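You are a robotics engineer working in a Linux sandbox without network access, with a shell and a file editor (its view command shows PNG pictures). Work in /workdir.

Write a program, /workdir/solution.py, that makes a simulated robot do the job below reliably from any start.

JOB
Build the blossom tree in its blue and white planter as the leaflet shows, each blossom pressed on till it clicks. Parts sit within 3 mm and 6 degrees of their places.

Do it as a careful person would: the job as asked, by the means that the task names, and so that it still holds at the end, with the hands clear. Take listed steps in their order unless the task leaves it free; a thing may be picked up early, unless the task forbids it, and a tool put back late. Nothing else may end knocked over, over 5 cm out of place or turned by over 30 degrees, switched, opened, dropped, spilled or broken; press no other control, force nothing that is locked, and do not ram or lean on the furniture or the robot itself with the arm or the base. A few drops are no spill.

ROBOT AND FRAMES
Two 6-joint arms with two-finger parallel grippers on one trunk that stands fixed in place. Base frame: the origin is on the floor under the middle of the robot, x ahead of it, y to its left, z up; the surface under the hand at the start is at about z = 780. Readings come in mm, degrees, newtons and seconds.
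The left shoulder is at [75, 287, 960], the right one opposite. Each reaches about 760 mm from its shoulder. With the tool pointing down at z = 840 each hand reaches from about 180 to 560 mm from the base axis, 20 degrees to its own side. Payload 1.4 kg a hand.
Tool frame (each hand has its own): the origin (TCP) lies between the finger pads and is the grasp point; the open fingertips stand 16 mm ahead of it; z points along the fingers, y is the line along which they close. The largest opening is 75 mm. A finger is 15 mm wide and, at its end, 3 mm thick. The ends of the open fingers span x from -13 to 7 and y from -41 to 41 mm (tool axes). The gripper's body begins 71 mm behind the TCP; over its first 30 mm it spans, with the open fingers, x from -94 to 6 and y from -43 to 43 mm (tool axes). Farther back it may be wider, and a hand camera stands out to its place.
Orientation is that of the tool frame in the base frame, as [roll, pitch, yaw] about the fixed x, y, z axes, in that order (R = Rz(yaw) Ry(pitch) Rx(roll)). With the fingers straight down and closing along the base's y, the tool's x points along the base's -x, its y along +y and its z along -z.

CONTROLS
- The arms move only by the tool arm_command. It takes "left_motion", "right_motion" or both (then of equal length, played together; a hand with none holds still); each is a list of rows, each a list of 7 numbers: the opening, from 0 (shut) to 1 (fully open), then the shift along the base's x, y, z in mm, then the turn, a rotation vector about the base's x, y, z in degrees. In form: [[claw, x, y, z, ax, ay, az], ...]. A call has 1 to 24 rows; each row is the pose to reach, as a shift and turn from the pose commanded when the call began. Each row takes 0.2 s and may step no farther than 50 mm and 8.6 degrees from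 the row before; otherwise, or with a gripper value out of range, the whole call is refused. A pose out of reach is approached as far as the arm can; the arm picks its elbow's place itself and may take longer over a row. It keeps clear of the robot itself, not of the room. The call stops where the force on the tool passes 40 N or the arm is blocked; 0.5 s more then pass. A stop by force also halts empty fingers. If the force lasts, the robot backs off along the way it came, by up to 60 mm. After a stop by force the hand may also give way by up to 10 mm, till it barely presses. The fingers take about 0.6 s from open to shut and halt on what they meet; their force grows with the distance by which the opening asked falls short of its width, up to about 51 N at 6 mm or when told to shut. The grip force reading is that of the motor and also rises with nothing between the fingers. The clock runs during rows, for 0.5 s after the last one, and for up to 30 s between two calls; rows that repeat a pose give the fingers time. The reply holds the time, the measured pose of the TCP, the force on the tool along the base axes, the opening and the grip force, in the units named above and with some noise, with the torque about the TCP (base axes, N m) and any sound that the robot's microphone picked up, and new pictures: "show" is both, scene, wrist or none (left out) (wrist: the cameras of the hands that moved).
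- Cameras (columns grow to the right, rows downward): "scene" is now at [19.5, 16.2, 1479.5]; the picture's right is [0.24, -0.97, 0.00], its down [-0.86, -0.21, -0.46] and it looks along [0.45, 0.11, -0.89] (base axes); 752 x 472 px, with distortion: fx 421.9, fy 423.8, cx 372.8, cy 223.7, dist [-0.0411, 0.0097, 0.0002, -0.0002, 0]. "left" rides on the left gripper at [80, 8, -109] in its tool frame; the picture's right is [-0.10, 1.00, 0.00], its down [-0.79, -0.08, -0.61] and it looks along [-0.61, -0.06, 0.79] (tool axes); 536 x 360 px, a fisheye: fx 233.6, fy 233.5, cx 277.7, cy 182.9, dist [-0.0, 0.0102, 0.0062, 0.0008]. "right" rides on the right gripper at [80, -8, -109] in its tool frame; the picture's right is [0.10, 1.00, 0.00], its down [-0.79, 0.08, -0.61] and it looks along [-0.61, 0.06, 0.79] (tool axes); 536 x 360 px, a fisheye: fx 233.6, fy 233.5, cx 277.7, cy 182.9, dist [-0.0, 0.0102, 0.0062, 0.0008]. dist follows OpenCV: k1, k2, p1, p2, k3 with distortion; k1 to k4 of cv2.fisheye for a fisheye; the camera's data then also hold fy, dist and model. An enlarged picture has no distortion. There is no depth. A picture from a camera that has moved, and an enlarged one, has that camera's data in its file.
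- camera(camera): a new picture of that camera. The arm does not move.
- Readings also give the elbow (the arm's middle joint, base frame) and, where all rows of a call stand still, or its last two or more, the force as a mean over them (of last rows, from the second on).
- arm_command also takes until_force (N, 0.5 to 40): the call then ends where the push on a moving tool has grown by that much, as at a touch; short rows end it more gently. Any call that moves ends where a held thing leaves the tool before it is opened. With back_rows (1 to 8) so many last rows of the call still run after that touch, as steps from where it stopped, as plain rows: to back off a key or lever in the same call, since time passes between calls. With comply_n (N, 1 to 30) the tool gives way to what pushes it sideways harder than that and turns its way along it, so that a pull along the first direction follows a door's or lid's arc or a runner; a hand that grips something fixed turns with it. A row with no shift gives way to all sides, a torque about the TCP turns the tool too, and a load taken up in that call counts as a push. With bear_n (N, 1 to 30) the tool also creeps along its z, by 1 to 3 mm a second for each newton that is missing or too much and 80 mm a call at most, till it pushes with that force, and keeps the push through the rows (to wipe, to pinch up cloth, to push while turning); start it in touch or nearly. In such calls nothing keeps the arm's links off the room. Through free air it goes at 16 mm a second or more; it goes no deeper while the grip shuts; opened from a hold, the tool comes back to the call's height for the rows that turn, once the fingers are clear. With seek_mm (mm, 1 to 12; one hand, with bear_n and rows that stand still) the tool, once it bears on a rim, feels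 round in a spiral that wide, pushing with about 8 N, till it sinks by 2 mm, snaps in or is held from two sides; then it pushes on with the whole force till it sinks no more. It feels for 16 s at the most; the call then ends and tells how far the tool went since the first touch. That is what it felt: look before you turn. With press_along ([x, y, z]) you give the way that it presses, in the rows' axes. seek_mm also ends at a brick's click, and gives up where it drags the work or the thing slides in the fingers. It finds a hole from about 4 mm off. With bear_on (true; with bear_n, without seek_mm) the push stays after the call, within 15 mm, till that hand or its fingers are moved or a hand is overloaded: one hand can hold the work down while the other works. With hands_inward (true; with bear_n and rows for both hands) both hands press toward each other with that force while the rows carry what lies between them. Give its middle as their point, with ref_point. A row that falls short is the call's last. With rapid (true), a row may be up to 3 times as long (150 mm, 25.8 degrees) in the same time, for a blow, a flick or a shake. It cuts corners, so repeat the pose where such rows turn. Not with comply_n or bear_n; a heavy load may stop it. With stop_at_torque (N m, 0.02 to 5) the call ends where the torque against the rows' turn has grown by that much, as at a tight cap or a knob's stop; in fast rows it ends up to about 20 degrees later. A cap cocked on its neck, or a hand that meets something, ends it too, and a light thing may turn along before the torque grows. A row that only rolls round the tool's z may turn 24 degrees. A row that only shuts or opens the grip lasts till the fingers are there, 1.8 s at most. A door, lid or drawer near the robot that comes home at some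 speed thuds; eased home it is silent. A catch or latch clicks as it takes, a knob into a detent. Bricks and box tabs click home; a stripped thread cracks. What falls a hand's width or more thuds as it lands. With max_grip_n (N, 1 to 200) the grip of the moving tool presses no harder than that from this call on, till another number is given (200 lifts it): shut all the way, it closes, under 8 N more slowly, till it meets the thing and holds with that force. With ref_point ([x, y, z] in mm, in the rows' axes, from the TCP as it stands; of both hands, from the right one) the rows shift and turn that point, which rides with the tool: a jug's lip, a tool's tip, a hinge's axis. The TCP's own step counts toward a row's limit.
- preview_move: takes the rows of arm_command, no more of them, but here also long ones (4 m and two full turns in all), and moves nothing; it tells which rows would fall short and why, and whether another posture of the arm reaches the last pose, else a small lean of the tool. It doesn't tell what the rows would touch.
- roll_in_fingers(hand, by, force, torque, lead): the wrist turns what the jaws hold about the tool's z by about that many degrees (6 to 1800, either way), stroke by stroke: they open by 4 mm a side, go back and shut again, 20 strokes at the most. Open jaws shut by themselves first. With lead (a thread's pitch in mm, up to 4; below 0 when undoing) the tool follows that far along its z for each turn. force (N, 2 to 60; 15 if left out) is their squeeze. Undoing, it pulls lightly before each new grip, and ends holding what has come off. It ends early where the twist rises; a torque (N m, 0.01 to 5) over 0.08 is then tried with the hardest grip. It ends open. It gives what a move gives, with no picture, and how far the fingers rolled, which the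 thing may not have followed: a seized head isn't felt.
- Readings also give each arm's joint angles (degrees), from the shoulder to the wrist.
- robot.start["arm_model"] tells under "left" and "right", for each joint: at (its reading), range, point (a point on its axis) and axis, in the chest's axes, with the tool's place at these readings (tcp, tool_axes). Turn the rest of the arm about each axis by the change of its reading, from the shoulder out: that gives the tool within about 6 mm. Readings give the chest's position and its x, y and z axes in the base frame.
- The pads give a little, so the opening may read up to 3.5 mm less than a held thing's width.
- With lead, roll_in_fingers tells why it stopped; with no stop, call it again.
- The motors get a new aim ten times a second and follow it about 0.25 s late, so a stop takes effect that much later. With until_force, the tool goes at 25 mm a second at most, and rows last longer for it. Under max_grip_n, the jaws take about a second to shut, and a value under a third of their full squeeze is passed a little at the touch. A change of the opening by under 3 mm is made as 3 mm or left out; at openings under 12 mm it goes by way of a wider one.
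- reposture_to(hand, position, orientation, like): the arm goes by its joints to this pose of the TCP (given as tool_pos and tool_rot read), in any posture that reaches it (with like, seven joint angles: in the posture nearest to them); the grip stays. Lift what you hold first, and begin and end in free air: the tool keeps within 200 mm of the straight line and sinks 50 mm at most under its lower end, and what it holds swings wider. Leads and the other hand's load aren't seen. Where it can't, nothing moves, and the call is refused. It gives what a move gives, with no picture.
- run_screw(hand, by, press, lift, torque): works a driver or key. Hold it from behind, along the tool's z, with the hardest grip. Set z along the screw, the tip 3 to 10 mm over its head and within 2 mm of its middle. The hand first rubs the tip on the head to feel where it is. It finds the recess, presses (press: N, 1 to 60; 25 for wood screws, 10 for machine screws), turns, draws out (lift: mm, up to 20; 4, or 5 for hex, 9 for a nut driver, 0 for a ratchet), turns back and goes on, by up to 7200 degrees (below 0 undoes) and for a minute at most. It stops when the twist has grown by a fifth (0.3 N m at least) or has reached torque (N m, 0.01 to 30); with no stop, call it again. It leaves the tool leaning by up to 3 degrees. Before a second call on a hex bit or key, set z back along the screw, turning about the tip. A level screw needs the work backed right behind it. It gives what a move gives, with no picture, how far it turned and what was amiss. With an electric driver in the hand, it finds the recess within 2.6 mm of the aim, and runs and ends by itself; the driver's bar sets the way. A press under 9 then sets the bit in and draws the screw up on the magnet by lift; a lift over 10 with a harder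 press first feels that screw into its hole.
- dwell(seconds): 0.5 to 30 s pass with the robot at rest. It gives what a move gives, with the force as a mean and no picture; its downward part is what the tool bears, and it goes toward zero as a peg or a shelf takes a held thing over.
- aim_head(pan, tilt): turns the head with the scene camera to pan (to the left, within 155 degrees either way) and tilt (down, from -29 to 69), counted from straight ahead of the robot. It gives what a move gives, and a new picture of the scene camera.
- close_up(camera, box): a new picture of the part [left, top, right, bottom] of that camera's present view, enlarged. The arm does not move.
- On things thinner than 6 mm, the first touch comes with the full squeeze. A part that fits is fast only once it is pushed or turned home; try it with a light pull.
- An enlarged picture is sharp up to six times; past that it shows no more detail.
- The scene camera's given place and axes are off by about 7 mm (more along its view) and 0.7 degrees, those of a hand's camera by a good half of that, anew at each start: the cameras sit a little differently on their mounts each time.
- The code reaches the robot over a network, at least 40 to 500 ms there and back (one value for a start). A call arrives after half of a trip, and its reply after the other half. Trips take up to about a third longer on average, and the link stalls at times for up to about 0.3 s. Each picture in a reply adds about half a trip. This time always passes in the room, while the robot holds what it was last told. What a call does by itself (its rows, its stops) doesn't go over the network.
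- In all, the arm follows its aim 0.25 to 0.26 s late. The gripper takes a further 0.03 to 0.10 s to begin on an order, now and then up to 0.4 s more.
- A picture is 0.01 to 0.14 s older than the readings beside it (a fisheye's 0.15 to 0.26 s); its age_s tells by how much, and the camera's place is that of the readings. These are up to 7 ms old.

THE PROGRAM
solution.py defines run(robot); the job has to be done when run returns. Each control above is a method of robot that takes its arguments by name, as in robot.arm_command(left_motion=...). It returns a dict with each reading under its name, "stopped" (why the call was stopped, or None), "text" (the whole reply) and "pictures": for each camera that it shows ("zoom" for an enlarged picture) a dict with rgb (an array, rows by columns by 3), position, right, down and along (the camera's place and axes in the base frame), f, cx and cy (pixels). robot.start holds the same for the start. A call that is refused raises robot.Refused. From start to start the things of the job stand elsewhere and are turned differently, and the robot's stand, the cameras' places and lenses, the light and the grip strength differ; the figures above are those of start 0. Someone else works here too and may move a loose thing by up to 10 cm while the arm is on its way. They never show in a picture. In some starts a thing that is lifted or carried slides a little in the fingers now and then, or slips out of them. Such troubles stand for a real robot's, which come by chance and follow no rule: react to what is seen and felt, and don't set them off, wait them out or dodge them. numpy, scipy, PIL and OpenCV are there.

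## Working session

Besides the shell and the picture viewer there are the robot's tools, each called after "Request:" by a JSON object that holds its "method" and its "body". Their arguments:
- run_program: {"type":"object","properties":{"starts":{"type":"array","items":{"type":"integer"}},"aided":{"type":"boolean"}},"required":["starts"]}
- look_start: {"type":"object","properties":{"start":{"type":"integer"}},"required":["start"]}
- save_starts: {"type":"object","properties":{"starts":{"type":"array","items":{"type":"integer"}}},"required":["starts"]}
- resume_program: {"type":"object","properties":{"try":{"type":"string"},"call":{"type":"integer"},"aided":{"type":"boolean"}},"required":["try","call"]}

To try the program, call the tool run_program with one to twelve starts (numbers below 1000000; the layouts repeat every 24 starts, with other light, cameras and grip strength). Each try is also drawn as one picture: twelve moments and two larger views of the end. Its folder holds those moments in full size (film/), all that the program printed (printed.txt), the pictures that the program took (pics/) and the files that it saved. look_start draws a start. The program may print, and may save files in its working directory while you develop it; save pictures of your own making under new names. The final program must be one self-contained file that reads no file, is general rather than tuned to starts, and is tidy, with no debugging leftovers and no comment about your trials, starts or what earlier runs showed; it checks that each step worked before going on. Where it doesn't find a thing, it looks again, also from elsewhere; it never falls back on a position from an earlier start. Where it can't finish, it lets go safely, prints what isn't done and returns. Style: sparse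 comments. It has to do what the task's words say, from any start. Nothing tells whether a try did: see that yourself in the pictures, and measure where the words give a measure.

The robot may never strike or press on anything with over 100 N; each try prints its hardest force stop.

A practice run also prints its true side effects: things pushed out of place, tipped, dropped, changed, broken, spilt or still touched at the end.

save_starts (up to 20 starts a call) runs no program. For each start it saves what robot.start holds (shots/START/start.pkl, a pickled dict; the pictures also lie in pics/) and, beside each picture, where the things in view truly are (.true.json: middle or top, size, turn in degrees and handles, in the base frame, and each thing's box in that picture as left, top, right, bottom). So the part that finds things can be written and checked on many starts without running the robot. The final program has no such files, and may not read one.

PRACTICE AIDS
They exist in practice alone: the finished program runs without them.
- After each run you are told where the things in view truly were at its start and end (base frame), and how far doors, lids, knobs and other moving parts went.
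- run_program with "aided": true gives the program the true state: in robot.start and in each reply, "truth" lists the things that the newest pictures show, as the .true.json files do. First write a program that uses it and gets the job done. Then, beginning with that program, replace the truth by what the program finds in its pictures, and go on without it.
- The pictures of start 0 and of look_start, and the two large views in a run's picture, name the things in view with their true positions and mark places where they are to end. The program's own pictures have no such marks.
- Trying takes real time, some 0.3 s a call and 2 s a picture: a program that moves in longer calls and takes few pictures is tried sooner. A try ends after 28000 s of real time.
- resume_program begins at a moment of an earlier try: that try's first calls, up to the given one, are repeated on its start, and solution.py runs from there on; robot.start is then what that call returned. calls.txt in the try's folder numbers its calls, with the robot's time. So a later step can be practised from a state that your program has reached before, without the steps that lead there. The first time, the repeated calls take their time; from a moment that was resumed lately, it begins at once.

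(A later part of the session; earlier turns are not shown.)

```bash
cd /workdir/dev; cat src/g_plan.py
```

```text
# ---------------------------------------------------------------- choosing grips and ways

HOVER = 65.0
RETREAT = 36.0
LIFT = 18.0
GAPE = 16.0
CLUTTER = TABLE + 80
EYE = vec(80, 0, -109)


class Grip:
    """A tool pose in a part's frame, the part's width there and how much less good it is than the best."""

    def __init__(self, pose, width, cost):
        self.pose, self.width, self.cost = pose, width, cost


def gripper_points(opening):
    return np.vstack([FINGERS[0].skin + Y * opening / 2, FINGERS[1].skin - Y * opening / 2, PALM.skin])


def grips_across(point, axis, width, spins, tilts, cost=0.0, depth=6.0):
    """Grips whose jaws close square to the axis; at tilt 0 the fingers point against it."""
    axis = unit(vec(*axis))
    grips = []
    for closing in about(axis, spins) @ square_to(axis):
        for pointing in about(closing, tilts) @ -axis:
            pose = frame(np.stack([np.cross(closing, pointing), closing, pointing], 1), point)
            grips.append(Grip(pose @ shift(2, 0, -depth), width, cost))
    return grips


def grips_on_limb(nodes, index, part, spins, tilts, cost=0.0):
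    """Deep grips on a limb, and shallow ones for when it lies on the table."""
    a, b = np.array(nodes[index]), np.array(nodes[index + 1])
    node = a + part * (b - a)
    return (grips_across(node[:3], (b - a)[:3], 2 * node[3], spins, tilts, cost)
            + grips_across(node[:3], (b - a)[:3], 2 * node[3], spins[::2], tilts[::2], cost + 1.5, depth=12.5))


def in_sight(shape, grip):
    """The area of the gripped part that the hand's camera sees past the fingers."""
    points = apply(inv(grip.pose), shape.skin[::1 + len(shape.skin) // 250])
    fingers = [Body(shift(0, side * grip.width / 2, 0), shape=finger) for side, finger in zip((1, -1), FINGERS)]
    rays = unit(points[unhidden(EYE, points, fingers)] - EYE)
    return len(np.unique(np.floor(rays * 25) @ (1, 100, 10000)))


@functools.cache
def grips_of(shape):
    """The grips on a part in which the jaws touch nothing else of it."""
    round_about, steep, square = np.arange(0, 360, 15), np.arange(-70, 71, 10), np.r_[-140:-39:10, 40:141:10]
    if shape is PLATE:
        grips = grips_across(STONE + 24 * UP, UP, 26, round_about, steep)
    elif shape is TRUNK:
        grips = [grip for index, part, cost in ((1, 0.6, 0), (2, 0.5, 0), (2, 0.75, 0), (3, 0.6, 0.1), (4, 0.45, 0.3))
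                 for grip in grips_on_limb(STEM, index, part, round_about, np.arange(-90, 91, 10), cost)]
        grips += [grip for at in SOCKETS for grip in grips_across(at - 7 * UP, UP, 15.2, [0, 90, 180, 270], steep, 1.0)]
    elif shape is ENVELOPE:
        grips = (grips_across((0, 0, 48), UP, 5, [90, 270], steep, depth=9)
                 + grips_across((0, 0, 49), UP, 28, [0, 180], np.arange(-70, 71, 5), 0.1, depth=9)
                 + grips_across((0, 0, 44), UP, 28, [0, 180], np.r_[-90:-44:5, 45:91:5], 2.0, depth=15))
    elif shape is BLOSSOM:
        spins, tilts = np.arange(0, 360, 36), np.arange(-97.5, 98, 7.5)
        grips = (grips_across((0, 0, 15.5), UP, 31, spins, tilts, depth=9)
                 + grips_across((0, 0, 15.5), UP, 32, spins + 18, tilts[1::2], 0.4, depth=9)
                 + grips_across((0, 0, 3.5), -UP, 12.2, spins, np.arange(-45, 46, 7.5), 0.5, depth=11.5))
    else:
        places = ([(LONG_LIMB, 0, 0.4, 0.4), (LONG_LIMB, 1, 0.5, 1.0), (LONG_LIMB, 1, 0.9, 1.2)] if shape is LONG else
                  [(SHORT_LIMB, 0, 0.7, 0.6), (SHORT_LIMB, 1, 0.2, 0.9), (SHORT_TWIG, 1, 0.2, 0.9)])
        knob = (LONG_PINS if shape is LONG else SHORT_PINS)[1] - 1.5 * UP
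        grips = (grips_across((0, 0, 9), UP, 14.5, round_about, steep, depth=10)
                 + grips_across(knob, UP, 10.4, round_about, steep, 1.5, depth=9))
        grips += [grip for nodes, index, part, cost in places for grip in grips_on_limb(nodes, index, part, round_about, square, cost)]
    way_in = np.array([backed(np.eye(4), distance) for distance in (0, 10, 20, 35)])
    grips = [g for g in grips if shape.distance(apply(g.pose, gripper_points(g.width + 6)), 5) > 1
             and shape.distance(apply(g.pose @ way_in, gripper_points(g.width + GAPE)).reshape(-1, 3), 5) > 3]
    areas = np.array([in_sight(shape, grip) for grip in grips])
    return [Grip(g.pose, g.width, g.cost + 1.5 * ramp(area / np.percentile(areas, 90), 0.55, 0.2)) for g, area in zip(grips, areas)]


def pinches(branch, pin):
    """Grips, in the branch's frame, with one jaw on a blossom and the other under the twig that bears it."""
    grips = []
    for R in (spin(np.arange(0, 360, 15))[:, None, None, :3, :3] @ about(X, [-12, 0, 12])[:, None]
              @ about(X, 90) @ about(UP, [0, 180])).reshape(-1, 3, 3):
        lean = np.degrees(np.arcsin(abs(R[2, 2])))
        for under in (10, 12, 14, 17, 20):
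            pose, width = frame(R, pin + (22 - under) / 2 * UP) @ shift(2, 0, -10), 22 + under
            if branch.distance(apply(pose, gripper_points(width + 2)), 1) > 0:
                grips.append(Grip(pose, width, (under - 10) / 10 + lean / 30))
                break
    return grips


def strain(hand, poses):
    """How awkward it is to hold the tool at these poses; inf where it cannot be done."""
    q = hand.posture(poses)
    room = hand.arm.room(q)
    sight = np.degrees(np.arcsin(rotate(poses[..., :3, :3], unit(hand.camera.nominal[:3, 3]))[..., 2]))
    cost = ramp(room, 20, 5) + 1.5 * ramp(q[..., 2], 48, 21) + ramp(sight, 30, 0) + ramp(sight, 32, 100) + ((q[..., 4] - 90) / 70) ** 2 + (q[..., 5] / 200) ** 2
    return np.where(room > 5, cost, np.inf)


def backed(pose, distance):
    return pose @ shift(0, 0, -distance)


class Seat(Body):
    """A pose on a base part, or on the table, where a part may be put, and how much less good it is than the best."""

    def __init__(self, base, local, cost=0.0):
        super().__init__(local, base)
        self.cost = cost


class Plan:
    def __init__(self, hand, grip, seat, cost):
        self.hand, self.grip, self.seat, self.cost = hand, grip, seat, cost


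def cheapest_chain(cost, extra, goals, legs):
    """The least total and the (place, hold) pairs of a chain of shared holds from place 0 to one of the last places."""
    final = np.arange(len(cost)) >= len(cost) - goals
    togo, layers = np.where(final, extra, np.inf), []
    for _ in range(legs):
        layers.append(cost + togo[:, None])
        togo = extra + np.where(final, 0, (cost + layers[-1].min(0)).min(1))
        total, togo[0] = togo[0], np.inf
    place, chain = 0, []
    while np.isfinite(total) and not final[place]:
        onward = layers.pop()
        hold = (cost[place] + onward.min(0)).argmin()
        chain += [(place, hold), (onward[:, hold].argmin(), hold)]
        place = chain[-1][0]
    return total, chain


class Planner:
    def __init__(self, rig):
        self.rig, self.failures = rig, []

    def obstacles(self, *without):
        """The known things, but for those that ride on the given ones, and whatever may stand behind them all."""
        things = self.rig.things
        far = max((apply(t.pose, t.shape.points)[:, 0].max() for t in things if t.parent is None and t.shape is not STAND), default=600)
        return [t for t in things if not any(map(t.rides_on, without))] + [Body(shift(far + 8, 0, TABLE), shape=BACKDROP)]

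    def dislike(self, hand, poses):
        """A cost for tool poses near those at which this hand has failed before."""
        offs = [(poses - pose)[..., :3, :] / (0.7, 0.7, 0.7, 15) for failed, pose in self.failures if failed is hand]
        return sum(1.2 * np.exp(-np.square(off).sum((-1, -2))) for off in offs)

    def swept(self, hand, q, opening, load=()):
        """Points of the gripper and of its load at each posture."""
        points = [apply(inv(hand.pose) @ thing.pose, thing.shape.skin) for thing in load]
        return apply(hand.reached(q), np.vstack(points + [gripper_points(opening)]))

    def clearance(self, hand, q, points, obstacles, far):
        links = hand.arm.links(q)
        limbs = [apply(links[:, i + 1], body.shape.skin).reshape(-1, 3) for i, body in enumerate(hand.limbs)]
        points = np.vstack([points.reshape(-1, 3)] + limbs)
        for body in obstacles:
            far += body.shape.margin
            near = points[norm(points - body.middle) < body.shape.radius + max(far, 0)]
            far = body.shape.distance(apply(inv(body.pose), near), far) - body.shape.margin
        return far

    def crowding(self, hand, pose, lift, opening, obstacles):
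        """How tight it is for the gripper to come to the pose and to rise from it; inf where it would touch."""
        q = hand.posture(np.array([pose, backed(pose, 15), backed(pose, RETREAT), moved(pose, lift * UP)]))
        points = self.swept(hand, q, opening)
        fingers, palm = points[..., :-len(PALM.skin), 2].min(), points[..., -len(PALM.skin):, 2].min()
        if fingers < TABLE or palm < TABLE + 18:
            return np.inf
        free = self.clearance(hand, q, points, obstacles, 14)
        return np.inf if free < 2 else 1.5 * ramp(free, 14, 2) ** 2 + 0.4 * ramp(palm, CLUTTER, TABLE + 18) + ramp(fingers, TABLE + 3, TABLE)

    def choose(self, part, goals, stops=()):
        """The first leg of the best way to bring the part to one of the goals, if need be by way of stops, or None."""
        rig, lift = self.rig, DEPTH[part.shape] + LIFT
        others = self.obstacles(part)
        stops = [seat for seat in stops if self.has_room(part, seat, others)]
        seats = [Seat(None, part.pose), *stops, *goals]
        places, holds, cost = np.array([seat.pose for seat in seats]), [], []
        for hand in rig.hands:
            grips = grips_of(part.shape) + [Grip(inv(part.local), hand.width, 0)] * (hand.held is part)
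            at = places[:, None] @ np.array([grip.pose for grip in grips])
            cost.append(0.5 * strain(hand, at) + 0.4 * strain(hand, moved(at, lift * UP))
                        + 0.1 * strain(hand, backed(at, RETREAT)) + self.dislike(hand, at) + [grip.cost / 2 for grip in grips])
            holds += [(hand, grip) for grip in grips]
            if isinstance(part.parent, Tool):
                cost[-1][0] = np.inf
                cost[-1][0, -1] = 0 if hand.held is part else np.inf
        cost, extra = np.hstack(cost), np.array([seat.cost for seat in seats])
        checked = cost == 0
        for _ in range(4000):
            total, chain = cheapest_chain(cost, extra, len(goals), 4 if stops else 1)
            if not chain:
                break
            for place, hold in chain:
                if not checked[place, hold]:
                    hand, grip = holds[hold]
                    cost[place, hold] += self.crowding(hand, places[place] @ grip.pose, lift, grip.width + GAPE, others)
                    checked[place, hold] = True
                    break
            else:
                return Plan(*holds[chain[0][1]], seats[chain[1][0]], total)
        return None

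    def ease(self, part):
        """What it costs to take the part from where it is."""
        plan = self.choose(part, [Seat(None, part.pose)])
        return plan.cost / 2 if plan else np.inf

    def has_room(self, part, seat, others):
        points = apply(seat.pose, part.shape.skin)
        if seat.parent:
            points = points[points[:, 2] > seat.pose[2, 3] + DEPTH[part.shape] + 4]
        need = 4 if seat.parent else 15
        return all(other.shape.distance(apply(inv(other.pose), points), need) >= need for other in others)

    def pinch(self, seat):
        """The best hand and grip to squeeze a blossom onto the pin of this seat, or None."""
        branch, options, plan = seat.parent, [], None
        for grip in pinches(branch.shape, seat.local[:3, 3]):
            pose = branch.pose @ grip.pose
            options += [(grip.cost + strain(hand, pose) + 0.1 * strain(hand, backed(pose, RETREAT)) + self.dislike(hand, pose),
                         hand, grip) for hand in self.rig.hands]
        for cost, hand, grip in sorted(options, key=lambda option: option[0]):
            best = plan.cost if plan else np.inf
            if cost < best:
                cost += self.crowding(hand, branch.pose @ grip.pose, 0, grip.width + GAPE, self.obstacles())
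            if cost < best:
                plan = Plan(hand, grip, seat, cost)
        return plan

    def insight(self, eye, hand, seat):
        """How much a camera at eye adds to the hand's own, for setting what it holds into the seat."""
        part, base, place = hand.held, seat.parent, seat.pose[:3, 3]
        scene = hand.bodies + [thing for thing in self.rig.things if thing not in (part, base) and thing.shape is not PLATE]
        rim = apply(base.pose, base.shape.skin)
        rim = rim[(norm(rim - place) < 1.5 * part.shape.radius) & (rim[:, 2] > place[2] - 25)]
        seen = [share_seen(eye, points[::1 + len(points) // 50], scene) for points in (apply(part.pose, part.shape.skin), rim)]
        return min(seen) * norm(np.cross(unit(eye - place), unit(hand.camera.pose[:3, 3] - place)))

    def viewpoints(self, hand, seat):
        """Postures, the best first, in which the other hand sees more than the head of this hand's work at the seat."""
        spotter, place = self.rig.other(hand), seat.pose[:3, 3] + 15 * UP
        R = (about(UP, np.arange(0, 360, 20))[:, None, None] @ about(Y, np.arange(100, 171, 14))[:, None]
             @ about(UP, np.arange(0, 360, 45))).reshape(-1, 3, 3)
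        poses = np.vstack([frame(R, place - R @ (20, 0, distance)) for distance in (150, 220)])
        poses = poses[spotter.arm.room(spotter.posture(poses)) > 8]
        eyes = (poses @ spotter.camera.local)[:, :3, 3]
        poses, eyes = poses[eyes[:, 2] > place[2] + 45], eyes[eyes[:, 2] > place[2] + 45]
        gain = np.array([self.insight(eye, hand, seat) for eye in eyes]) - norm(eyes - place) / 1500
        least = self.insight(self.rig.head.pose[:3, 3], hand, seat)
        obstacles = self.obstacles() + hand.bodies
        for i in np.argsort(-gain):
            q = spotter.posture(poses[i:i + 1])
            points = self.swept(spotter, q, spotter.width)
            if gain[i] > least and points[..., 2].min() > CLUTTER and self.clearance(spotter, q, points, obstacles, 50) >= 50:
                yield q[0]

    def room_around(self, hand):
        """The gap between the hand, with its load, and the table or the nearest thing."""
        load = [thing for thing in self.rig.things if thing.rides_on(hand.tool)]
        points = self.swept(hand, hand.q[None], hand.width, load)
        return self.clearance(hand, hand.q[None], points, self.obstacles(hand.tool), min(50, points[..., 2].min() - TABLE))

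    def route(self, hand, goal):
        """Postures that lead to the goal, clear of the known things and above the unknown ones."""
        if not np.isfinite(goal).all():
            raise Trouble(f'the {hand.side} arm cannot reach that far')
        load = [thing for thing in self.rig.things if thing.rides_on(hand.tool)]
        obstacles = self.obstacles(hand.tool) + self.rig.other(hand).bodies
        opening = max(hand.width, hand.opening)
        ends = np.array([hand.q, goal])
        places = hand.reached(ends)[:, :3, 3]
        tight = [self.clearance(hand, q[None], self.swept(hand, q[None], opening, load), obstacles, 25) for q in ends]
        chance = np.random.default_rng(0)

        def clear(a, b):
            q = np.linspace(a, b, int(np.abs(b - a).max() / 2.5) + 2)[1:]
            away = norm(hand.reached(q)[:, None, :3, 3] - places)
            need = np.minimum((0.6 * np.array(tight) + 0.1 * away).min(1), 20)
            points = self.swept(hand, q, opening, load)
            if (points[..., 2].min(1) < np.minimum(CLUTTER, TABLE + away.min(1) * 0.8)).any():
                return False
            return all(self.clearance(hand, q[i:i + 3], points[i:i + 3], obstacles, 20) >= need[i:i + 3].min()
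                       for i in range(0, len(q), 3))

        for attempt in range(150):
            rise = np.minimum(chance.uniform(0.5, 1.5, (2, 1)) * 2 * attempt, 35) * vec(0, -1, 0.2, 0.4, 0, 0)
            vias = ends + rise + chance.normal(0, min(attempt / 3, 15), (2, 6)) * (attempt > 8)
            way = [hand.q, *vias[:2 * (attempt > 0)], goal]
            if (attempt == 0 or hand.arm.room(vias).min() > 0) and all(map(clear, way, way[1:])):
                return way[1:]
        raise Trouble(f'there is no free way for the {hand.side} arm')
```

```bash
cd /workdir/dev; cat src/h_find.py src/e_belief.py
```

```text
# ---------------------------------------------------------------- finding things

GOOD = 0.62
LOOKOUTS = [(10, 60), (40, 57), (-25, 57), (5, 69)]
ON_RACK = {TRUNK: (-20, 55), ENVELOPE: (100, 55), LONG: (-30, -45), SHORT: (35, -45)}
BLOB_AREA = {PLANTER: (1200, 14000), PLATE: (1500, 16000), TRUNK: (500, 7000), ENVELOPE: (200, 2200),
             LONG: (150, 2200), SHORT: (150, 2000), BLOSSOM: (90, 3000)}


@functools.cache
def ways_to_lie(shape):
    """Poses in which the part rests on a level at z = 0, other than upright."""
    if shape is PLANTER:
        return []
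    if shape is BLOSSOM:
        turns = [about(Y, -55), about(Y, 180)]
    else:
        i = np.arange(1500) + 0.5
        down = about(UP, 137.5 * i) @ X * np.sqrt(1 - (1 - i / 750) ** 2)[:, None] + (1 - i / 750)[:, None] * UP
        height = ((shape.points - shape.skin.mean(0)) @ down.T).max(0)
        lowest = height <= np.where(down @ down.T > 0.9, height, np.inf).min(1)
        down = down[lowest & (down[:, 2] > -0.9) & (height < 2.5 * height.min() + 8)]
        turns = [about(unit(np.cross(d, -UP)), np.degrees(np.arccos(-d[2]))) for d in down]
    return [frame(R, (0, 0, -(shape.points @ R[2]).min())) for R in turns]


def cover(view, bodies):
    mask = np.zeros(view.rgb.shape[:2], np.uint8)
    for body in bodies:
        local = apply(inv(view.pose) @ body.pose, body.shape.points)
        for piece in np.split(local, body.shape.first[1:-1]):
            if piece[:, 2].min() > 15:
                cv2.fillConvexPoly(mask, cv2.convexHull(view.pixels(piece).round().astype(np.int32)), 1)
    return cv2.dilate(mask, np.ones((5, 5), np.uint8)) > 0


def best_fit(view, thing, pose, scene, reach, maps):
    """Slides the thing on its level, up to reach mm from the pose, to where it suits the picture best."""
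    trial = Body(pose, shape=thing.shape)
    middle = trial.middle
    miss, score = find_shift(view, [trial], scene, reach * view.scale(middle), maps)
    return score, moved(pose, view.on_level(view.project(middle) + miss, middle[2]) - middle)


class Finder:
    def __init__(self, rig):
        self.rig, self.belief = rig, rig.belief

    def spots(self, view, thing):
        """Rays' points on the work area with the thing's colour that no known thing explains."""
        shape, rig = thing.shape, self.rig
        colour = shape.colours[0]
        known = [t for t in rig.scene if not t.rides_on(thing) and (t.shape.colours[0] in (colour, 'white', 'black') or not t.name)]
        mask = ((likeness(view.rgb, colour) > 0.4) & ~cover(view, known)).astype(np.uint8)
        count, labels = cv2.connectedComponents(cv2.dilate(mask, np.ones((3, 3), np.uint8)))
        found = []
        for label in range(1, count):
            uv = np.argwhere((labels == label) & (mask > 0))[:, ::-1]
            point = view.on_level(uv.mean(0), TABLE + (70 if shape is TRUNK else 20))
            area, (least, most) = len(uv) / view.scale(point) ** 2, BLOB_AREA[shape]
            if least < area < most and 130 < point[0] < 720 and abs(point[1]) < 620:
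                found.append(point)
        return found

    def guesses(self, view, thing, point, rests, step):
        """Scores and poses of the thing near the point, best first."""
        shape, maps, found = thing.shape, {}, []
        scene = [body for hand in self.rig.hands for body in hand.bodies]
        for rest in rests:
            round_about = shape is BLOSSOM and abs(rest[2, 2]) > 0.9
            for yaw in np.arange(0, 72 if round_about else 360, step):
                pose = spin(yaw) @ rest
                middle = apply(pose, shape.middle)
                pose = moved(pose, view.on_level(view.project(point), middle[2]) - middle)
                found.append(best_fit(view, thing, pose, scene, 12 + 0.4 * shape.radius, maps))
        return sorted(found, key=lambda item: -item[0])

    def settle(self, thing, pose):
        """Puts the thing into the belief afresh, resting at about this pose."""
        upright = tilt_of(pose) < 1
        height = 0.3 if upright and thing.shape in (PLANTER, PLATE, RACK) else 4
        lean = 0.3 if upright and thing.shape in (PLANTER, PLATE, RACK, BLOSSOM) else 2 if upright else 10
        thing.parent, thing.local = None, pose
        self.belief.add(thing, [12, 12, height, lean, lean, 8])

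    def identify(self, view, thing, point, rests):
        saved, trials = self.belief.save(), []
        guesses = self.guesses(view, thing, point, rests, 12)
        for pose in [pose for score, pose in guesses[:4] if score > max(0.2, 0.8 * guesses[0][0])]:
            self.settle(thing, pose)
            support = self.belief.fit([view], [thing], self.rig.scene).get(thing, 0)
            if support >= GOOD:
                trials.append((support + find_shift(view, [thing], self.rig.scene, 1)[1], self.belief.save()))
            self.belief.restore(saved)
        if trials:
            self.belief.restore(max(trials, key=lambda trial: trial[0])[1])
        return bool(trials)

    def turn_planter(self, view, planter):
        """The rim looks the same both ways round; the dark hole tells which end is which."""
        marks = HOLE + SOIL * UP + box((-3, -3, 0), (3, 3, 0))
        light = [view.sample(view.project(apply(planter.pose @ spin(a), marks))[None]).mean() for a in (0, 180)]
        if light[1] < light[0]:
            self.settle(planter, planter.pose @ spin(180))
            self.belief.fit([view], [planter], self.rig.scene)
        return min(light) < 0.9 * max(light)

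    def level_under(self, view, point, thing):
        """The height of the planter or rack where the ray through the point meets one, else that of the table."""
        eye, level = view.pose[:3, 3], TABLE
        for other in self.rig.things:
            if other.shape in (PLANTER, PLATE, RACK) and not other.rides_on(thing):
                back = inv(other.pose)
                t = other.shape.hits(apply(back, eye), unit(point - eye)[None] @ back[:3, :3].T).min()
                level = max(level, eye[2] + t * unit(point - eye)[2])
        return level

    def locate(self, thing, camera, whole):
        """Looks for a thing in a camera's whole picture, enlarging each likely spot."""
        rig, shape, spots = self.rig, thing.shape, []
        if thing.slot is None:
            self.belief.add(thing, [1] * 6)
        for point in self.spots(whole, thing):
            rests = [shift(0, 0, TABLE + RACK_TOP)] if shape in ON_RACK else []
            for level in {TABLE, self.level_under(whole, point, thing)} if thing in rig.things else [TABLE]:
                lying = [moved(rest, (level + 2) * UP) for rest in ways_to_lie(shape)]
                rests += lying + [shift(0, 0, level + BOARD_TOP / 2 * (shape is BLOSSOM))] * (shape not in ON_RACK)
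            score = self.guesses(whole, thing, point, rests, 24)[0][0]
            spots.append((score - (thing in rig.things) * norm(point - thing.middle) / 1500, point, rests))
        for _, point, rests in sorted(spots, key=lambda spot: -spot[0])[:4]:
            view = rig.zoom(camera, point, 1.2 * shape.radius + 25)
            if view and self.identify(view, thing, point, rests) and (shape is not PLANTER or self.turn_planter(view, thing)):
                if thing not in rig.things:
                    rig.things.append(thing)
                return True
        return False

    def track(self, root, camera):
        """Follows the planter or the rack, with all that is on it, to where it was moved. Gives the parts seen."""
        rig, start, maps, found = self.rig, root.local, {}, []
        group = [thing for thing in rig.things if thing.rides_on(root) and thing.shape is not RACK]
        view = group and rig.zoom(camera, root.middle, root.shape.radius + 110)
        if not view:
            return []
        for yaw in range(-30, 31, 6):
            root.local = start @ spin(yaw)
            middle = np.mean([thing.middle for thing in group], 0)
            miss, score = find_shift(view, group, rig.scene, 125 * view.scale(middle), maps)
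            found.append((score, moved(root.local, view.on_level(view.project(middle) + miss, middle[2]) - middle)))
        root.local = start
        saved = self.belief.save()
        self.settle(root, max(found, key=lambda item: item[0])[1])
        support = rig.look([camera], np.mean([thing.middle for thing in group], 0), root.shape.radius + 30, group)
        seen = [thing for thing in group if support.get(thing, 0) >= GOOD]
        if not seen:
            self.belief.restore(saved)
        return seen

    def recognise(self, thing, seats, camera):
        """Looks whether the thing sits in one of the seats."""
        rig, saved, trials = self.rig, self.belief.save(), []
        for place in {tuple(seat.pose[:3, 3].round()) for seat in seats}:
            view = rig.zoom(camera, vec(*place) + thing.shape.middle * UP, thing.shape.radius + 40)
            for seat in [seat for seat in seats if view and norm(seat.pose[:3, 3] - place) < 1]:
                self.seat(thing, seat)
                support = self.belief.fit([view], [t for t in rig.things if t.rides_on(thing.root)], rig.scene)
                trials.append((support.get(thing, 0), self.belief.save()))
                self.belief.restore(saved)
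        support, state = max(trials, key=lambda trial: trial[0], default=(0, saved))
        self.belief.restore(state if support >= GOOD else saved)
        return support >= GOOD

    def seat(self, thing, seat):
        thing.parent, thing.local = seat.parent, seat.local
        self.belief.add(thing, [1, 1, 2, 3, 3, 3])

    def locate_stand(self, view):
        """The leaflet's stand, from the outline of its sheet."""
        stand, maps = Body(shape=STAND, name='leaflet'), {}

        def best_of(poses, reach):
            return max((best_fit(view, stand, pose, self.rig.scene, reach, maps) for pose in poses), key=lambda f: f[0])

        _, pose = best_of([frame(about(UP, yaw), (x, y, TABLE)) for yaw in (-96, -90, -84)
                           for x in range(280, 581, 60) for y in range(-660, -399, 65)], 50)
        score, stand.local = best_of(pose @ spin(np.arange(-6, 7, 2)), 35)
        if score > 0.22:
            self.rig.things.append(stand)
        return score > 0.22


# ---------------------------------------------------------------- the belief

class Tool(Body):
    """A hand's true tool frame: the read posture plus each joint's fixed offset and its changing slack."""

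    SLACK = 0.35

    def __init__(self, arm):
        super().__init__()
        self.arm, self.read, self.errors = arm, arm.at, np.zeros(12)

    @property
    def offset(self):
        return self.errors[:6] + self.errors[6:]

    def twists(self, point):
        return np.tile(self.arm.twists(self.read + self.offset, point), 2)

    def correct(self, error):
        self.errors = self.errors + error
        self.local = self.arm.tool(self.read + self.offset)


class Belief:
    """A Kalman filter over the poses of bodies. Spreads are in mm and degrees."""

    def __init__(self):
        self.bodies, self.cov = [], np.zeros((0, 0))

    def add(self, body, spread, axes=np.eye(3)):
        """Takes the body in, or forgets what was known of it."""
        if body.slot is None:
            body.slot = slice(len(self.cov), len(self.cov) + len(spread))
            self.cov = np.pad(self.cov, (0, len(spread)))
            self.bodies.append(body)
        self.cov[body.slot] = self.cov[:, body.slot] = 0
        self.loosen(body, spread, axes)
        return body

    def loosen(self, body, spread, axes=np.eye(3)):
        noise = np.diag(np.asarray(spread, float))
        if not isinstance(body, Tool):
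            noise = np.kron(np.eye(2), body.pose[:3, :3].T @ axes) @ noise
        self.cov[body.slot, body.slot] += noise @ noise.T

    def drive(self, tool, posture):
        """Moves a tool to a new reading; a joint's slack is forgotten as that joint travels."""
        travel = np.abs(posture - tool.read)
        keep = np.r_[np.ones(6), np.exp(-travel / 25 - 0.12 * ramp(travel, 0.05, 1.0))]
        self.cov[tool.slot] *= keep[:, None]
        self.cov[:, tool.slot] *= keep
        self.loosen(tool, tool.SLACK * np.sqrt(1 - keep ** 2))
        tool.read = posture
        tool.correct(tool.errors * (keep - 1))

    def sensitivity(self, body, point):
        out = np.zeros((6, len(self.cov)))
        while body is not None:
            if body.slot is not None:
                out[:, body.slot] = body.twists(point)
            body = body.parent
        return out

    def between(self, body, other, point):
        return self.sensitivity(body, point) - self.sensitivity(other, point)

    def doubt(self, body, other, point):
        """Covariance of the point on the body as seen from the other body."""
        rows = self.between(body, other, point)[:3]
        return rows @ self.cov @ rows.T

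    def attach(self, body, parent):
        """Lets the body ride on another parent from now on."""
        pose, change = body.pose, np.eye(len(self.cov))
        change[body.slot] = np.linalg.solve(body.twists(pose[:3, 3]), self.between(body, parent, pose[:3, 3]))
        self.cov = change @ self.cov @ change.T
        body.parent, body.local = parent, pose if parent is None else inv(parent.pose) @ pose

    def correct(self, error):
        for body in self.bodies:
            body.correct(error[body.slot])

    def observe(self, rows, miss, spread):
        gain = self.cov @ rows.T @ np.linalg.inv(rows @ self.cov @ rows.T + np.diag(np.square(spread)))
        self.cov = self.cov - gain @ rows @ self.cov
        self.correct(gain @ miss)

    def assume(self, body, other, pose, spread):
        """Takes as known that the body has about this pose in the other's frame, within spreads along its axes."""
        base = np.eye(4) if other is None else other.pose
        local = np.kron(np.diag([1, np.degrees(1)]), base[:3, :3].T)
        rows = local @ self.between(body, other, body.pose[:3, 3])
        self.observe(rows, gap(pose, inv(base) @ body.pose), spread)

    def save(self):
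        return self.cov.copy(), [dict(vars(body)) for body in self.bodies]

    def restore(self, saved):
        self.cov = saved[0].copy()
        for body, state in zip(self.bodies, saved[1]):
            vars(body).update(state)

    def align(self, view, group, scene):
        """Brings a doubtful group of things near its place in the picture."""
        point = np.mean([thing.middle for thing in group], 0)
        rows = view.slopes(point).T @ self.between(group[0], view, point)[:3]
        doubt, scale = np.sqrt(np.linalg.eigvalsh(rows @ self.cov @ rows.T)[-1]), view.scale(point)
        if doubt > 1.2 * scale:
            miss, score = find_shift(view, group, scene, min(3.5 * doubt, 45 * scale))
            if score > 0.2:
                self.observe(rows, miss, [max(1.5 * scale, 1.5)] * 2)

    def refine(self, pairs, scene):
        total, cov = np.zeros(len(self.cov)), self.cov
        for reach, width in ((6, 3), (3.5, 1.5), (2, 0.7), (1.5, 0.4)):
            edges = [e for e in (Edges(view, thing, scene, reach) for view, thing in pairs) if e.count >= 8]
            for _ in range(3):
                matrix, vector = np.zeros_like(cov), np.zeros_like(total)
                for e in edges:
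                    rows = self.between(e.thing, e.view, e.thing.middle)
                    a, b = e.evidence(width)
                    matrix += rows.T @ a @ rows
                    vector += rows.T @ b
                cov = np.linalg.solve(np.eye(len(cov)) + self.cov @ matrix, self.cov)
                step = cov @ (vector + matrix @ total) - total
                self.correct(step)
                total += step
        self.cov = (cov + cov.T) / 2
        return {(e.view, e.thing): e.support() for e in edges}

    def fit(self, views, things, scene):
        """Fits the belief to the pictures. Gives each visible thing's best support; poor fits change nothing."""
        pairs = [(view, thing) for view in views for thing in things if len(outline(view, thing, scene)[0]) >= 6]
        saved, result = self.save(), {thing: 0.0 for _, thing in pairs}
        while pairs:
            for view, root in dict.fromkeys((view, thing.root) for view, thing in pairs):
                self.align(view, [t for v, t in pairs if v is view and t.root is root], scene)
            support = self.refine(pairs, scene)
            pairs = [pair for pair in support if support[pair] >= POOR]
            if len(pairs) == len(support):
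                for view, thing in pairs:
                    result[thing] = max(result[thing], support[view, thing])
                break
            self.restore(saved)
        return result
```

```bash
cd /workdir/dev; cat src/c_vision.py src/z_dev.py; cat lg.sh ff.sh feas.py ed.py
```

```text
# ---------------------------------------------------------------- pictures

class Body:
    """Something posed relative to a parent. With a slot in the belief, that pose is uncertain."""

    def __init__(self, local=np.eye(4), parent=None, shape=None, name=''):
        self.local, self.parent, self.shape, self.name = local, parent, shape, name
        self.slot = None

    @property
    def pose(self):
        return self.local if self.parent is None else self.parent.pose @ self.local

    @property
    def middle(self):
        return apply(self.pose, self.shape.middle)

    @property
    def root(self):
        """The lowest part of the stack that this one is built on."""
        return self if self.parent is None or self.parent.shape is None else self.parent.root

    def rides_on(self, other):
        return self is other or (self.parent is not None and self.parent.rides_on(other))

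    def twists(self, point):
        """Shift of the point (mm) and turn (radians), in base axes, for each error term."""
        pose = self.pose
        axes = np.radians(pose[:3, :3].T)
        return np.block([[pose[:3, :3], np.cross(axes, point - pose[:3, 3]).T], [np.zeros((3, 3)), axes.T]])

    def correct(self, error):
        self.local = self.local @ frame(turn(error[3:]), error[:3])


def camera_pose(picture):
    axes = np.array([picture['right'], picture['down'], picture['along']], float).T
    return frame(turn(turn_of(axes)), picture['position'])


class View(Body):
    """A picture that rides on a camera; its axes are right, down and along."""

    def __init__(self, picture, camera, camera_as_read):
        super().__init__(inv(camera_as_read) @ camera_pose(picture), camera)
        self.rgb = np.asarray(picture['rgb'], np.float32)
        self.f = vec(picture['f'], picture.get('fy', picture['f']))
        self.centre = vec(picture['cx'], picture['cy'])
        self.fisheye = picture.get('model') == 'fisheye'
        self.dist = picture.get('dist')
        self.size = vec(self.rgb.shape[1], self.rgb.shape[0])

    def stretch(self, xy):
        k, r2 = self.dist, np.minimum(dot(xy, xy), 3)[..., None]
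        if self.fisheye:
            return 1 + r2 * (k[0] + r2 * (k[1] + r2 * (k[2] + r2 * k[3])))
        return 1 if k is None else 1 + r2 * (k[0] + r2 * (k[1] + r2 * k[4]))

    def pixels(self, local):
        if self.fisheye:
            xy = unit(local[..., :2]) * np.arctan2(norm(local[..., :2]), local[..., 2])[..., None]
        else:
            xy = local[..., :2] / np.maximum(local[..., 2:], 1.0)
        return xy * self.stretch(xy) * self.f + self.centre

    def project(self, points):
        return self.pixels(apply(inv(self.pose), points))

    def slopes(self, points):
        """Change of each point's pixel for a mm along each base axis."""
        points = np.asarray(points)[..., None, :]
        return (self.project(points + 0.1 * np.eye(3)) - self.project(points)) * 10

    def scale(self, point):
        """Pixels per mm at the point."""
        return self.f[0] / norm(point - self.pose[:3, 3])

    def rays(self, uv):
        seen = xy = (np.asarray(uv, float) - self.centre) / self.f
        for _ in range(0 if self.dist is None else 6):
            xy = seen / self.stretch(xy)
        r = norm(xy)[..., None]
        local = np.concatenate([unit(xy) * np.sin(r), np.cos(r)] if self.fisheye else [xy, np.ones_like(r)], -1)
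        return unit(local) @ self.pose[:3, :3].T

    def on_level(self, uv, z):
        rays, eye = self.rays(uv), self.pose[:3, 3]
        return eye + rays * (z - eye[2]) / np.minimum(rays[..., 2:], -1e-3)

    def inside(self, uv, margin=0):
        return ((uv >= margin) & (uv <= self.size - 1 - margin)).all(-1)

    def sample(self, uv):
        uv = uv.astype(np.float32)
        return cv2.remap(self.rgb, uv[..., 0], uv[..., 1], cv2.INTER_LINEAR, borderMode=cv2.BORDER_REPLICATE)


def unhidden(eye, points, scene):
    """Which of the points nothing of the scene hides from the eye."""
    free = np.ones(len(points), bool)
    for other in scene:
        back = inv(other.pose)
        t = other.shape.hits(apply(back, eye), unit(points - eye) @ back[:3, :3].T)
        free &= t.min(1) > norm(points - eye) - 1.5
    return free


def share_seen(eye, points, scene):
    return unhidden(eye, points, scene).sum() / max(len(points), 1)


def likeness(rgb, colour):
    """How much each pixel looks like the colour, from 0 to 1."""
    r, g, b = (rgb[..., i] + 3 for i in range(3))
    rg, gb = (r - g) / (r + g), (g - b) / (g + b)
    if colour == 'blue':
        return ramp((b - r) / (b + r), 0.08, 0.22) * ramp(-gb, 0.03, 0.10)
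    if colour == 'green':
        return ramp(-rg, 0.04, 0.13) * ramp(gb, 0.10, 0.22)
    if colour == 'red':
        return ramp(rg, 0.28, 0.42)
    if colour == 'yellow':
        return ramp(gb, 0.42, 0.58) * ramp(rg, -0.03, 0.02) * ramp(rg, 0.34, 0.26)
    if colour == 'orange':
        return ramp(rg, 0.22, 0.32) * ramp(gb, 0.2, 0.35)
    if colour == 'gold':
        return ramp(gb, 0.30, 0.48) * ramp(rg, -0.03, 0.03)
    if colour == 'brown':
        return ramp(rg - gb, -0.09, -0.02) * ramp(rg, 0.04, 0.09) * ramp(rg, 0.36, 0.28) * ramp(g, 125, 90)
    if colour == 'black':
        return ramp(g, 125, 85) * ramp(np.abs(rg), 0.17, 0.11) * ramp(np.abs(gb), 0.24, 0.16)
    if colour == 'white':
        return ramp(b, 50, 150) * ramp(np.abs(rg), 0.13, 0.08) * ramp(np.abs(gb), 0.18, 0.11)
    return ramp(np.abs(rg), 0.11, 0.06) * ramp(np.abs(gb), 0.19, 0.12)


def outline(view, thing, scene, spacing=6):
    """The thing's visible colour borders: points in its frame, pixels, outward normals and colours."""
    shape = thing.shape
    local = apply(inv(view.pose) @ thing.pose, shape.points)
    flat = view.pixels(local)
    found = [np.zeros((0, 4))]
    for i, colour in enumerate(shape.colours):
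        span = slice(shape.first[i], shape.first[i + 1])
        if colour == 'plain' or local[span, 2].min() < 15:
            continue
        a = cv2.convexHull((local[span, :2] / local[span, 2:]).astype(np.float32), returnPoints=False)[:, 0] + span.start
        b = np.roll(a, -1)
        ends = np.r_[0, np.cumsum(norm(flat[b] - flat[a]))]
        at = np.arange(spacing / 2, ends[-1], max(spacing, ends[-1] / 150))
        side = np.searchsorted(ends, at) - 1
        found.append(np.c_[a[side], b[side], (at - ends[side]) / np.diff(ends)[side], np.full(len(at), i)])
    found = np.vstack(found)
    a, b, piece = found[:, [0, 1, 3]].T.astype(int)
    part = found[:, 2:3]
    point = local[a] * (1 - part) + local[b] * part
    uv = view.pixels(point)
    normal = unit(view.pixels(point + 0.1 * unit(local[b] - local[a])) - uv) @ np.array([[0, -1], [1, 0]])
    colours = shape.colours[piece]
    keep = np.nonzero(view.inside(uv, 4))[0]
    rays, eye = view.rays(uv + 1.5 * normal), view.pose[:3, 3]
    for other in [thing] + [o for o in scene if o is not thing]:
        back = inv(other.pose)
        t = other.shape.hits(apply(back, eye), rays[keep] @ back[:3, :3].T)
        alike = (colours[keep][:, None] == other.shape.colours) | (other is thing and 'black' in colours)
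        keep = keep[~((t < norm(point[keep])[:, None] - 1.5) | (alike & np.isfinite(t))).any(1)]
    own = shape.points[a] * (1 - part) + shape.points[b] * part
    return own[keep], uv[keep], normal[keep], colours[keep]


class Edges:
    """Candidate picture edges across the outline of one thing in one view, within reach (mm) of it."""

    def __init__(self, view, thing, scene, reach):
        self.view, self.thing = view, thing
        self.scale = view.scale(thing.middle)
        self.points, self.uv, self.normal, colours = outline(view, thing, scene, np.clip(2 * self.scale, 3, 6))
        self.count = len(self.uv)
        if not self.count:
            return
        reach = int(np.clip(reach * self.scale, 3, 30))
        t = np.arange(-reach - 4, reach + 5)
        line = self.uv[:, None] + t[:, None] * self.normal[:, None]
        side = self.normal[:, None, ::-1] * [1.5, -1.5]
        rgb = (view.sample(line - side) + view.sample(line) + view.sample(line + side)) / 3
        like = np.zeros(rgb.shape[:2], np.float32)
        for colour in set(colours):
            like[colours == colour] = likeness(rgb[colours == colour], colour)
        step = norm(rgb[:, 2:] - rgb[:, :-2])
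        before, here, after = step[:, 2:-4], step[:, 3:-3], step[:, 4:-2]
        inner = (like[:, :-8] + like[:, 1:-7] + like[:, 2:-6]) / 3
        outer = (like[:, 6:-2] + like[:, 7:-1] + like[:, 8:]) / 3
        peak = (here >= before) & (here > after)
        self.score = peak * ramp(here, 4, 30) ** 0.5 * np.clip(inner - outer + 0.25 * inner * ramp(here, 25, 70), 0, 1)
        self.offset = t[4:-4] + np.clip((after - before) / np.maximum(2 * (2 * here - before - after), 1e-6), -0.5, 0.5)

    def match(self, width):
        """Pixels from each outline point to its best edge within about width (mm), and that edge's weight."""
        now = dot(self.view.project(apply(self.thing.pose, self.points)) - self.uv, self.normal)
        miss = self.offset - now[:, None]
        weight = self.score / (1 + (miss / max(1.0, width * self.scale)) ** 2) ** 2
        best = weight.argmax(1)[:, None]
        return np.take_along_axis(miss, best, 1)[:, 0], np.take_along_axis(weight, best, 1)[:, 0]

    def support(self):
        """The share of the outline that the picture bears out."""
        return float(np.mean(self.match(0.7)[1] > 0.15))

    def evidence(self, width):
        """Information matrix and vector for the thing's twist about its middle, capped by the model's accuracy."""
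        miss, weight = self.match(width)
        points = apply(self.thing.pose, self.points)
        slope = rotate(self.view.slopes(points), self.normal)
        rows = np.c_[slope, np.cross(points - self.thing.middle, slope)]
        weighted = rows.T * weight / max(0.6, width * self.scale / 2) ** 2
        floor = np.diag(np.repeat([1, 1 / self.thing.shape.radius], 3) * self.thing.shape.accuracy) ** 2
        cap = np.linalg.inv(np.eye(6) + weighted @ rows @ floor)
        return cap @ weighted @ rows, cap @ weighted @ miss


def find_shift(view, things, scene, reach, maps=None):
    """The picture shift, up to reach pixels, that best lays the things' outlines on their colours, and its score."""
    step = max(1, int(round(min(reach / 24, 1.2 * view.scale(things[0].middle)))))
    n = int(reach / step) + 1
    maps = {} if maps is None else maps
    total, count = np.zeros((2 * n + 1, 2 * n + 1), np.float32), 0
    for thing in things:
        _, uv, normal, colours = outline(view, thing, scene, max(3, 3 * step))
        for colour in set(colours):
            if (colour, step, n) not in maps:
                small = cv2.resize(view.rgb, None, fx=1 / step, fy=1 / step, interpolation=cv2.INTER_AREA)
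                like = cv2.GaussianBlur(likeness(small, colour), (0, 0), 1.0)
                maps[colour, step, n] = cv2.copyMakeBorder(like, *[n + 4] * 4, cv2.BORDER_REPLICATE)
            for sign in (1, -1):
                at = (uv[colours == colour] + 0.5) / step - 0.5 - sign * 1.5 * normal[colours == colour]
                for u, v in np.round(at).astype(int) + 4:
                    total += sign * maps[colour, step, n][v:v + 2 * n + 1, u:u + 2 * n + 1]
        count += len(uv)
    v, u = np.mgrid[-n:n + 1, -n:n + 1]
    total = total / max(count, 10) * (1 - 0.15 * (u ** 2 + v ** 2) / n ** 2)
    best = np.unravel_index(total.argmax(), total.shape)
    return vec(u[best], v[best]) * step, float(total[best])


# ---- development only
import pickle, os, time
from PIL import Image
np.set_printoptions(precision=2, suppress=True, linewidth=200)
DOWN = np.diag([-1., 1, -1])
class Dev:
    n = 0; log = []; pics = {}; robot = None; looks = 0; truth = {}; t = 0; out = None
def say(*a):
    if Dev.out is None: Dev.out = open('dev.txt', 'w')
    print(f'[{Dev.n}]', *a, file=Dev.out, flush=True)
import io, glob, json
G = globals()
def freeze(obj, path, robot=None):
    named = {id(v): k for k, v in G.items() if isinstance(v, (Shape, type)) and not k.startswith('_') and getattr(v, '__module__', __name__) == __name__}
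    named.update({id(f): i for i, f in enumerate(FINGERS)})
    class P(pickle.Pickler):
        def persistent_id(self, o):
            if id(o) in named: return ('g', named[id(o)])
            if o is Dev.robot and o is not None: return ('robot',)
            if isinstance(o, np.ndarray) and o.ndim == 3 and o.dtype == np.float32 and o.size > 1e5: return ('pic', Dev.pics.get(float(o[::37, ::41].sum(dtype=np.float64))), o.shape)
    with open(path, 'wb') as f: P(f).dump(obj)
def thaw(path, robot=None):
    files = sorted(glob.glob(os.path.dirname(path) + '/pics/*.png'))
    seen = {}
    class U(pickle.Unpickler):
        def persistent_load(self, k):
            if k[0] == 'g': return FINGERS[k[1]] if isinstance(k[1], int) else G[k[1]]
            if k[0] == 'robot': return robot
            if robot is None and k[1] is not None:
                for f in files[max(0, k[1] - 3):k[1] + 4] + files[::-1]:
                    a = np.array(Image.open(f).convert('RGB')).astype(np.float32)
                    if float(a[::37, ::41].sum(dtype=np.float64)) == keys[k[1]]: return a
            return np.zeros(k[2], np.float32)
    keys = {v: k for k, v in pickle.load(open(os.path.dirname(path) + '/pics.pkl', 'rb')).items()}
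    return U(open(path, 'rb')).load()
def note_pictures(r):
    for p in (r.get('pictures') or {}).values():
        Dev.pics.setdefault(float(np.asarray(p['rgb'], np.float32)[::37, ::41].sum(dtype=np.float64)), len(Dev.pics))
        pickle.dump(Dev.pics, open('pics.pkl', 'wb'))
_init = Rig.__init__
def init(self, robot):
    Dev.robot = robot; note_pictures(robot.start); Dev.truth = robot.start.get('truth'); _init(self, robot)
Rig.__init__ = init
def draw(view, things, scene, gamma=.8):
    im = np.ascontiguousarray((255 * (view.rgb / 255) ** gamma).astype(np.uint8))
    for t in things:
        e = Edges(view, t, scene, 1.5)
        if not e.count: continue
        m, w = e.match(.7)
        for p, ww in zip(e.uv, w):
            cv2.circle(im, tuple((p * 16).round().astype(int)), 14, (0, 255, 255) if ww > .15 else (255, 0, 255), -1, cv2.LINE_AA, 4)
    return im
_call, _fit, _follow = Rig.call, Belief.fit, Rig.follow
def call(self, name, **kw):
    r = _call(self, name, **kw); Dev.n += 1; note_pictures(r)
    if r.get('truth'):
        Dev.truth = r['truth']
    Dev.log.append(dict(n=Dev.n, call=name, kw=kw, **{k: v for k, v in r.items() if k != 'pictures'}))
    for l in r['text'].split('\n'):
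        if any(w in l.lower() for w in ('heard', 'out of reach')): say('HEARD', l)
    if r['stopped']: say('STOP', r['stopped'])
    return r
def fit(self, views, things, scene):
    before = {t: t.local for t in things}; t0 = time.process_time()
    freeze((self, views, things, scene), f'F{Dev.looks+1:03d}.pk')
    r = _fit(self, views, things, scene); Dev.looks += 1
    say(f'look{Dev.looks} {time.process_time()-t0:.1f}s', ' '.join(f'{t.name}:{s:.2f}' + ('' if t.slot is None else '(%.1f,%.1f)' % tuple(norm(gap(t.local, before[t]).reshape(2, 3)))) for t, s in r.items()))
    for i, v in enumerate(views):
        im = draw(v, things, scene); cv2.putText(im, f'{Dev.looks} c{Dev.n}', (3, 16), 0, .6, (255, 0, 255), 2)
        Image.fromarray(im).save(f'L{Dev.looks:03d}_{i}.jpg', quality=88)
    return r
def follow(self, hand, path):
    q0 = hand.q; _follow(self, hand, path)
    Dev.log[-1]['move'] = (hand.side, q0, path[-1], hand.q, hand.aim, hand.sense, hand.learnt.copy(), hand.held and hand.held.name)
Rig.call, Belief.fit, Rig.follow = call, fit, follow
def dump(): pickle.dump(Dev.log, open('log.pkl', 'wb'))
NAMES = {'planter': PLANTER, 'moss plate': PLATE, 'tree trunk': TRUNK, 'lucky envelope': ENVELOPE, 'long branch': LONG, 'short branch': SHORT, 'blossom': BLOSSOM, 'branch rack': RACK, 'blossom tree leaflet': STAND}
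def compare(rig, only=None):
    T = Dev.truth['things'] if isinstance(Dev.truth, dict) else Dev.truth or []
    o = []
    for b in only or rig.things:
        c = [t for t in T if NAMES.get(t['name']) is b.shape]
        if not c: continue
        t = min(c, key=lambda t: norm(b.middle - t['centre'])); dy = wrap(yaw_of(b.pose) - t['yaw'])
        if b.shape is BLOSSOM: dy = (dy + 36) % 72 - 36
        o.append('%s(%.0f,%.0f,%.0f|%.0f,%.0f/%d)' % (b.name[:5], *(b.middle - t['centre']), dy, tilt_of(b.pose), t['tilt']))
    return ' '.join(o)
def from_truth(rig):
    out = {}
    for t in Dev.truth['things'] if isinstance(Dev.truth, dict) else Dev.truth:
        s = NAMES.get(t['name'])
        if s is None: continue
        T = frame(about(UP, t['yaw']), t['centre']) @ frame(p=-s.middle)
        b = Body(T, None, s, t['name']); rig.things.append(b); out.setdefault(t['name'], []).append(b)
        if s in (RACK, STAND): continue
        flat = s in (PLANTER, PLATE, BLOSSOM)
        if flat: b.local[2, 3] = 788 if 785 < T[2, 3] < 792 else 780
        rig.belief.add(b, [8, 8, .3, .3, .3, 3] if flat else [8, 8, 1, 2, 2, 3])
    return out
def mark(job, *more):
    freeze((job, more), f'C{Dev.n:03d}.pk'); say('CHECKPOINT', Dev.n)
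_run = run
def main(robot): _run(robot)
def run(robot):
    try: main(robot)
    finally: dump()
#!/bin/bash
# lg.sh RUNDIRGLOB [pattern]: condensed dev log
for d in /workdir/runs/$1*; do echo "== $d"; grep -vE '\] look|CHECKPOINT' $d/dev.txt | grep -E "${2:-.}" | sed -e 's/  */ /g' -e 's/\[ /[/g' -e 's/ \]/]/g' | cut -c1-${W:-150}; cat $d/printed.txt | tail -12; done
cd /workdir/dev; (python3 feas.py 0 2 4 6 8 10 12 14 16 18 20 22 > /tmp/f1.txt 2>&1 & python3 feas.py 1 3 5 7 9 11 13 15 17 19 21 23 > /tmp/f2.txt 2>&1; wait); cat /tmp/f1.txt /tmp/f2.txt | sort -n
from dv2 import *
class FakeRobot:
    def __init__(s,st): s.start=st
def world(s):
    os.chdir('/tmp'); st=shot(s); job=Job(FakeRobot(st)); rig=job.rig; T=true_of(s)
    def put(b,t):
        b.local=frame(about(UP,t['yaw']),t['centre'])@frame(p=-b.shape.middle); rig.things.append(b)
        if b.shape is BLOSSOM and t['tilt']>20:
            r=spin({0:76}.get(s,t['yaw']))@ways_to_lie(BLOSSOM)[t['tilt']>100]; b.local=moved(r,vec(*t['centre'][:2],780)-apply(r,BLOSSOM.middle)*(1,1,0))
    g=lambda n:[t for t in T if t['name']==n]
    K=job.racked[0]; put(job.planter,g('planter')[0]); put(job.steps[0].parts[0],g('moss plate')[0]); put(K,g('tree trunk')[0]); K.local[2,3]=818
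    for b,t in zip(job.blossoms,g('blossom')): put(b,t)
    for t in g('blossom tree leaflet')[:1]: put(Body(shape=STAND),t)
    job.rack.local=frame(about(UP,yaw_of(K.pose)),K.pose[:3,3])@shift(20,-55,-RACK_TOP); rig.things+=[job.rack]+job.racked[1:]
    for b in job.racked: b.parent=job.rack; b.local=shift(*ON_RACK[b.shape],RACK_TOP)
    for h in rig.hands: pose_hand(h,PARK)
    return job
def pose_hand(h,q):
    h.q=q.copy(); h.belief.drive(h.tool,h.q)
    for body, link in zip(h.limbs, h.arm.links(h.q)[1:]): body.local = link
def describe(p):
    g=p.grip.pose
    return '%s%.1f w%.0f t%.0f'%(p.hand.side[0],p.cost,p.grip.width,180-tilt_of(g))
if __name__=='__main__':
  for s in map(int,sys.argv[1:]) if sys.argv[1:] else range(24):
    job=world(s); o=[];t0=time.time(); M=job.steps[0].parts[0]; job.clearings=[apply(M.pose,(x,0,0))[:2] for x in (0,-50,50)]
    for step in job.steps:
        d=''
        if step is job.steps[1]:
            for b in job.hemmed_in():
                p=job.planner.choose(b,job.table_stops(b,job.clearings[:3])); d+='(NOC)' if p is None else '(C%.1f)'%p.cost
                if p: b.local=p.seat.local
        if not any(p in job.rig.things and p.parent in(None,job.rack) for p in step.parts): o.append('-'); continue
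        for i in range(5):
            try: part,p=job.choose(step)
            except Trouble: d+='NONE'; part=step.parts[0]; p=Plan(None,None,step.goals[0],0); 
            else: d+=describe(p) if part.shape is not BLOSSOM else '%s%.1f'%(p.hand.side[0],p.cost)
            if 'NONE' in d and part.shape is BLOSSOM: break
            part.parent,part.local=p.seat.parent,p.seat.local
            if p.seat in step.goals: step.part=part; break
            d+='>T ' if p.seat.parent is None else '>S '
            if part.shape is BLOSSOM and abs(tilt_of(part.pose)-90)<1: r=spin(yaw_of(part.pose@frame(about(Y,90))))@ways_to_lie(BLOSSOM)[0]; part.local=moved(r,vec(*part.pose[:2,3],780)); d+='!'
        if part.shape is BLOSSOM and step.base.shape is not TRUNK: p=job.pinch_plan(step); d+='[%s]'%('NO' if p is None else '%s%.1f'%(p.hand.side[0],p.cost))
        o.append(d)
    print('%2d'%s,'|'.join(o),'%.0fs'%(time.time()-t0),flush=True)
def sub(f,a,b):
    f='/workdir/dev/src/'+f if '/' not in f else f
    s=open(f).read(); assert s.count(a)==1,(f,s.count(a),a); open(f,'w').write(s.replace(a,b))
def between(f,a,b,new):
    f='/workdir/dev/src/'+f if '/' not in f else f
    s=open(f).read(); i=s.index(a); j=s.index(b,i+1) if b else len(s); open(f,'w').write(s[:i]+new+s[j:])
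```

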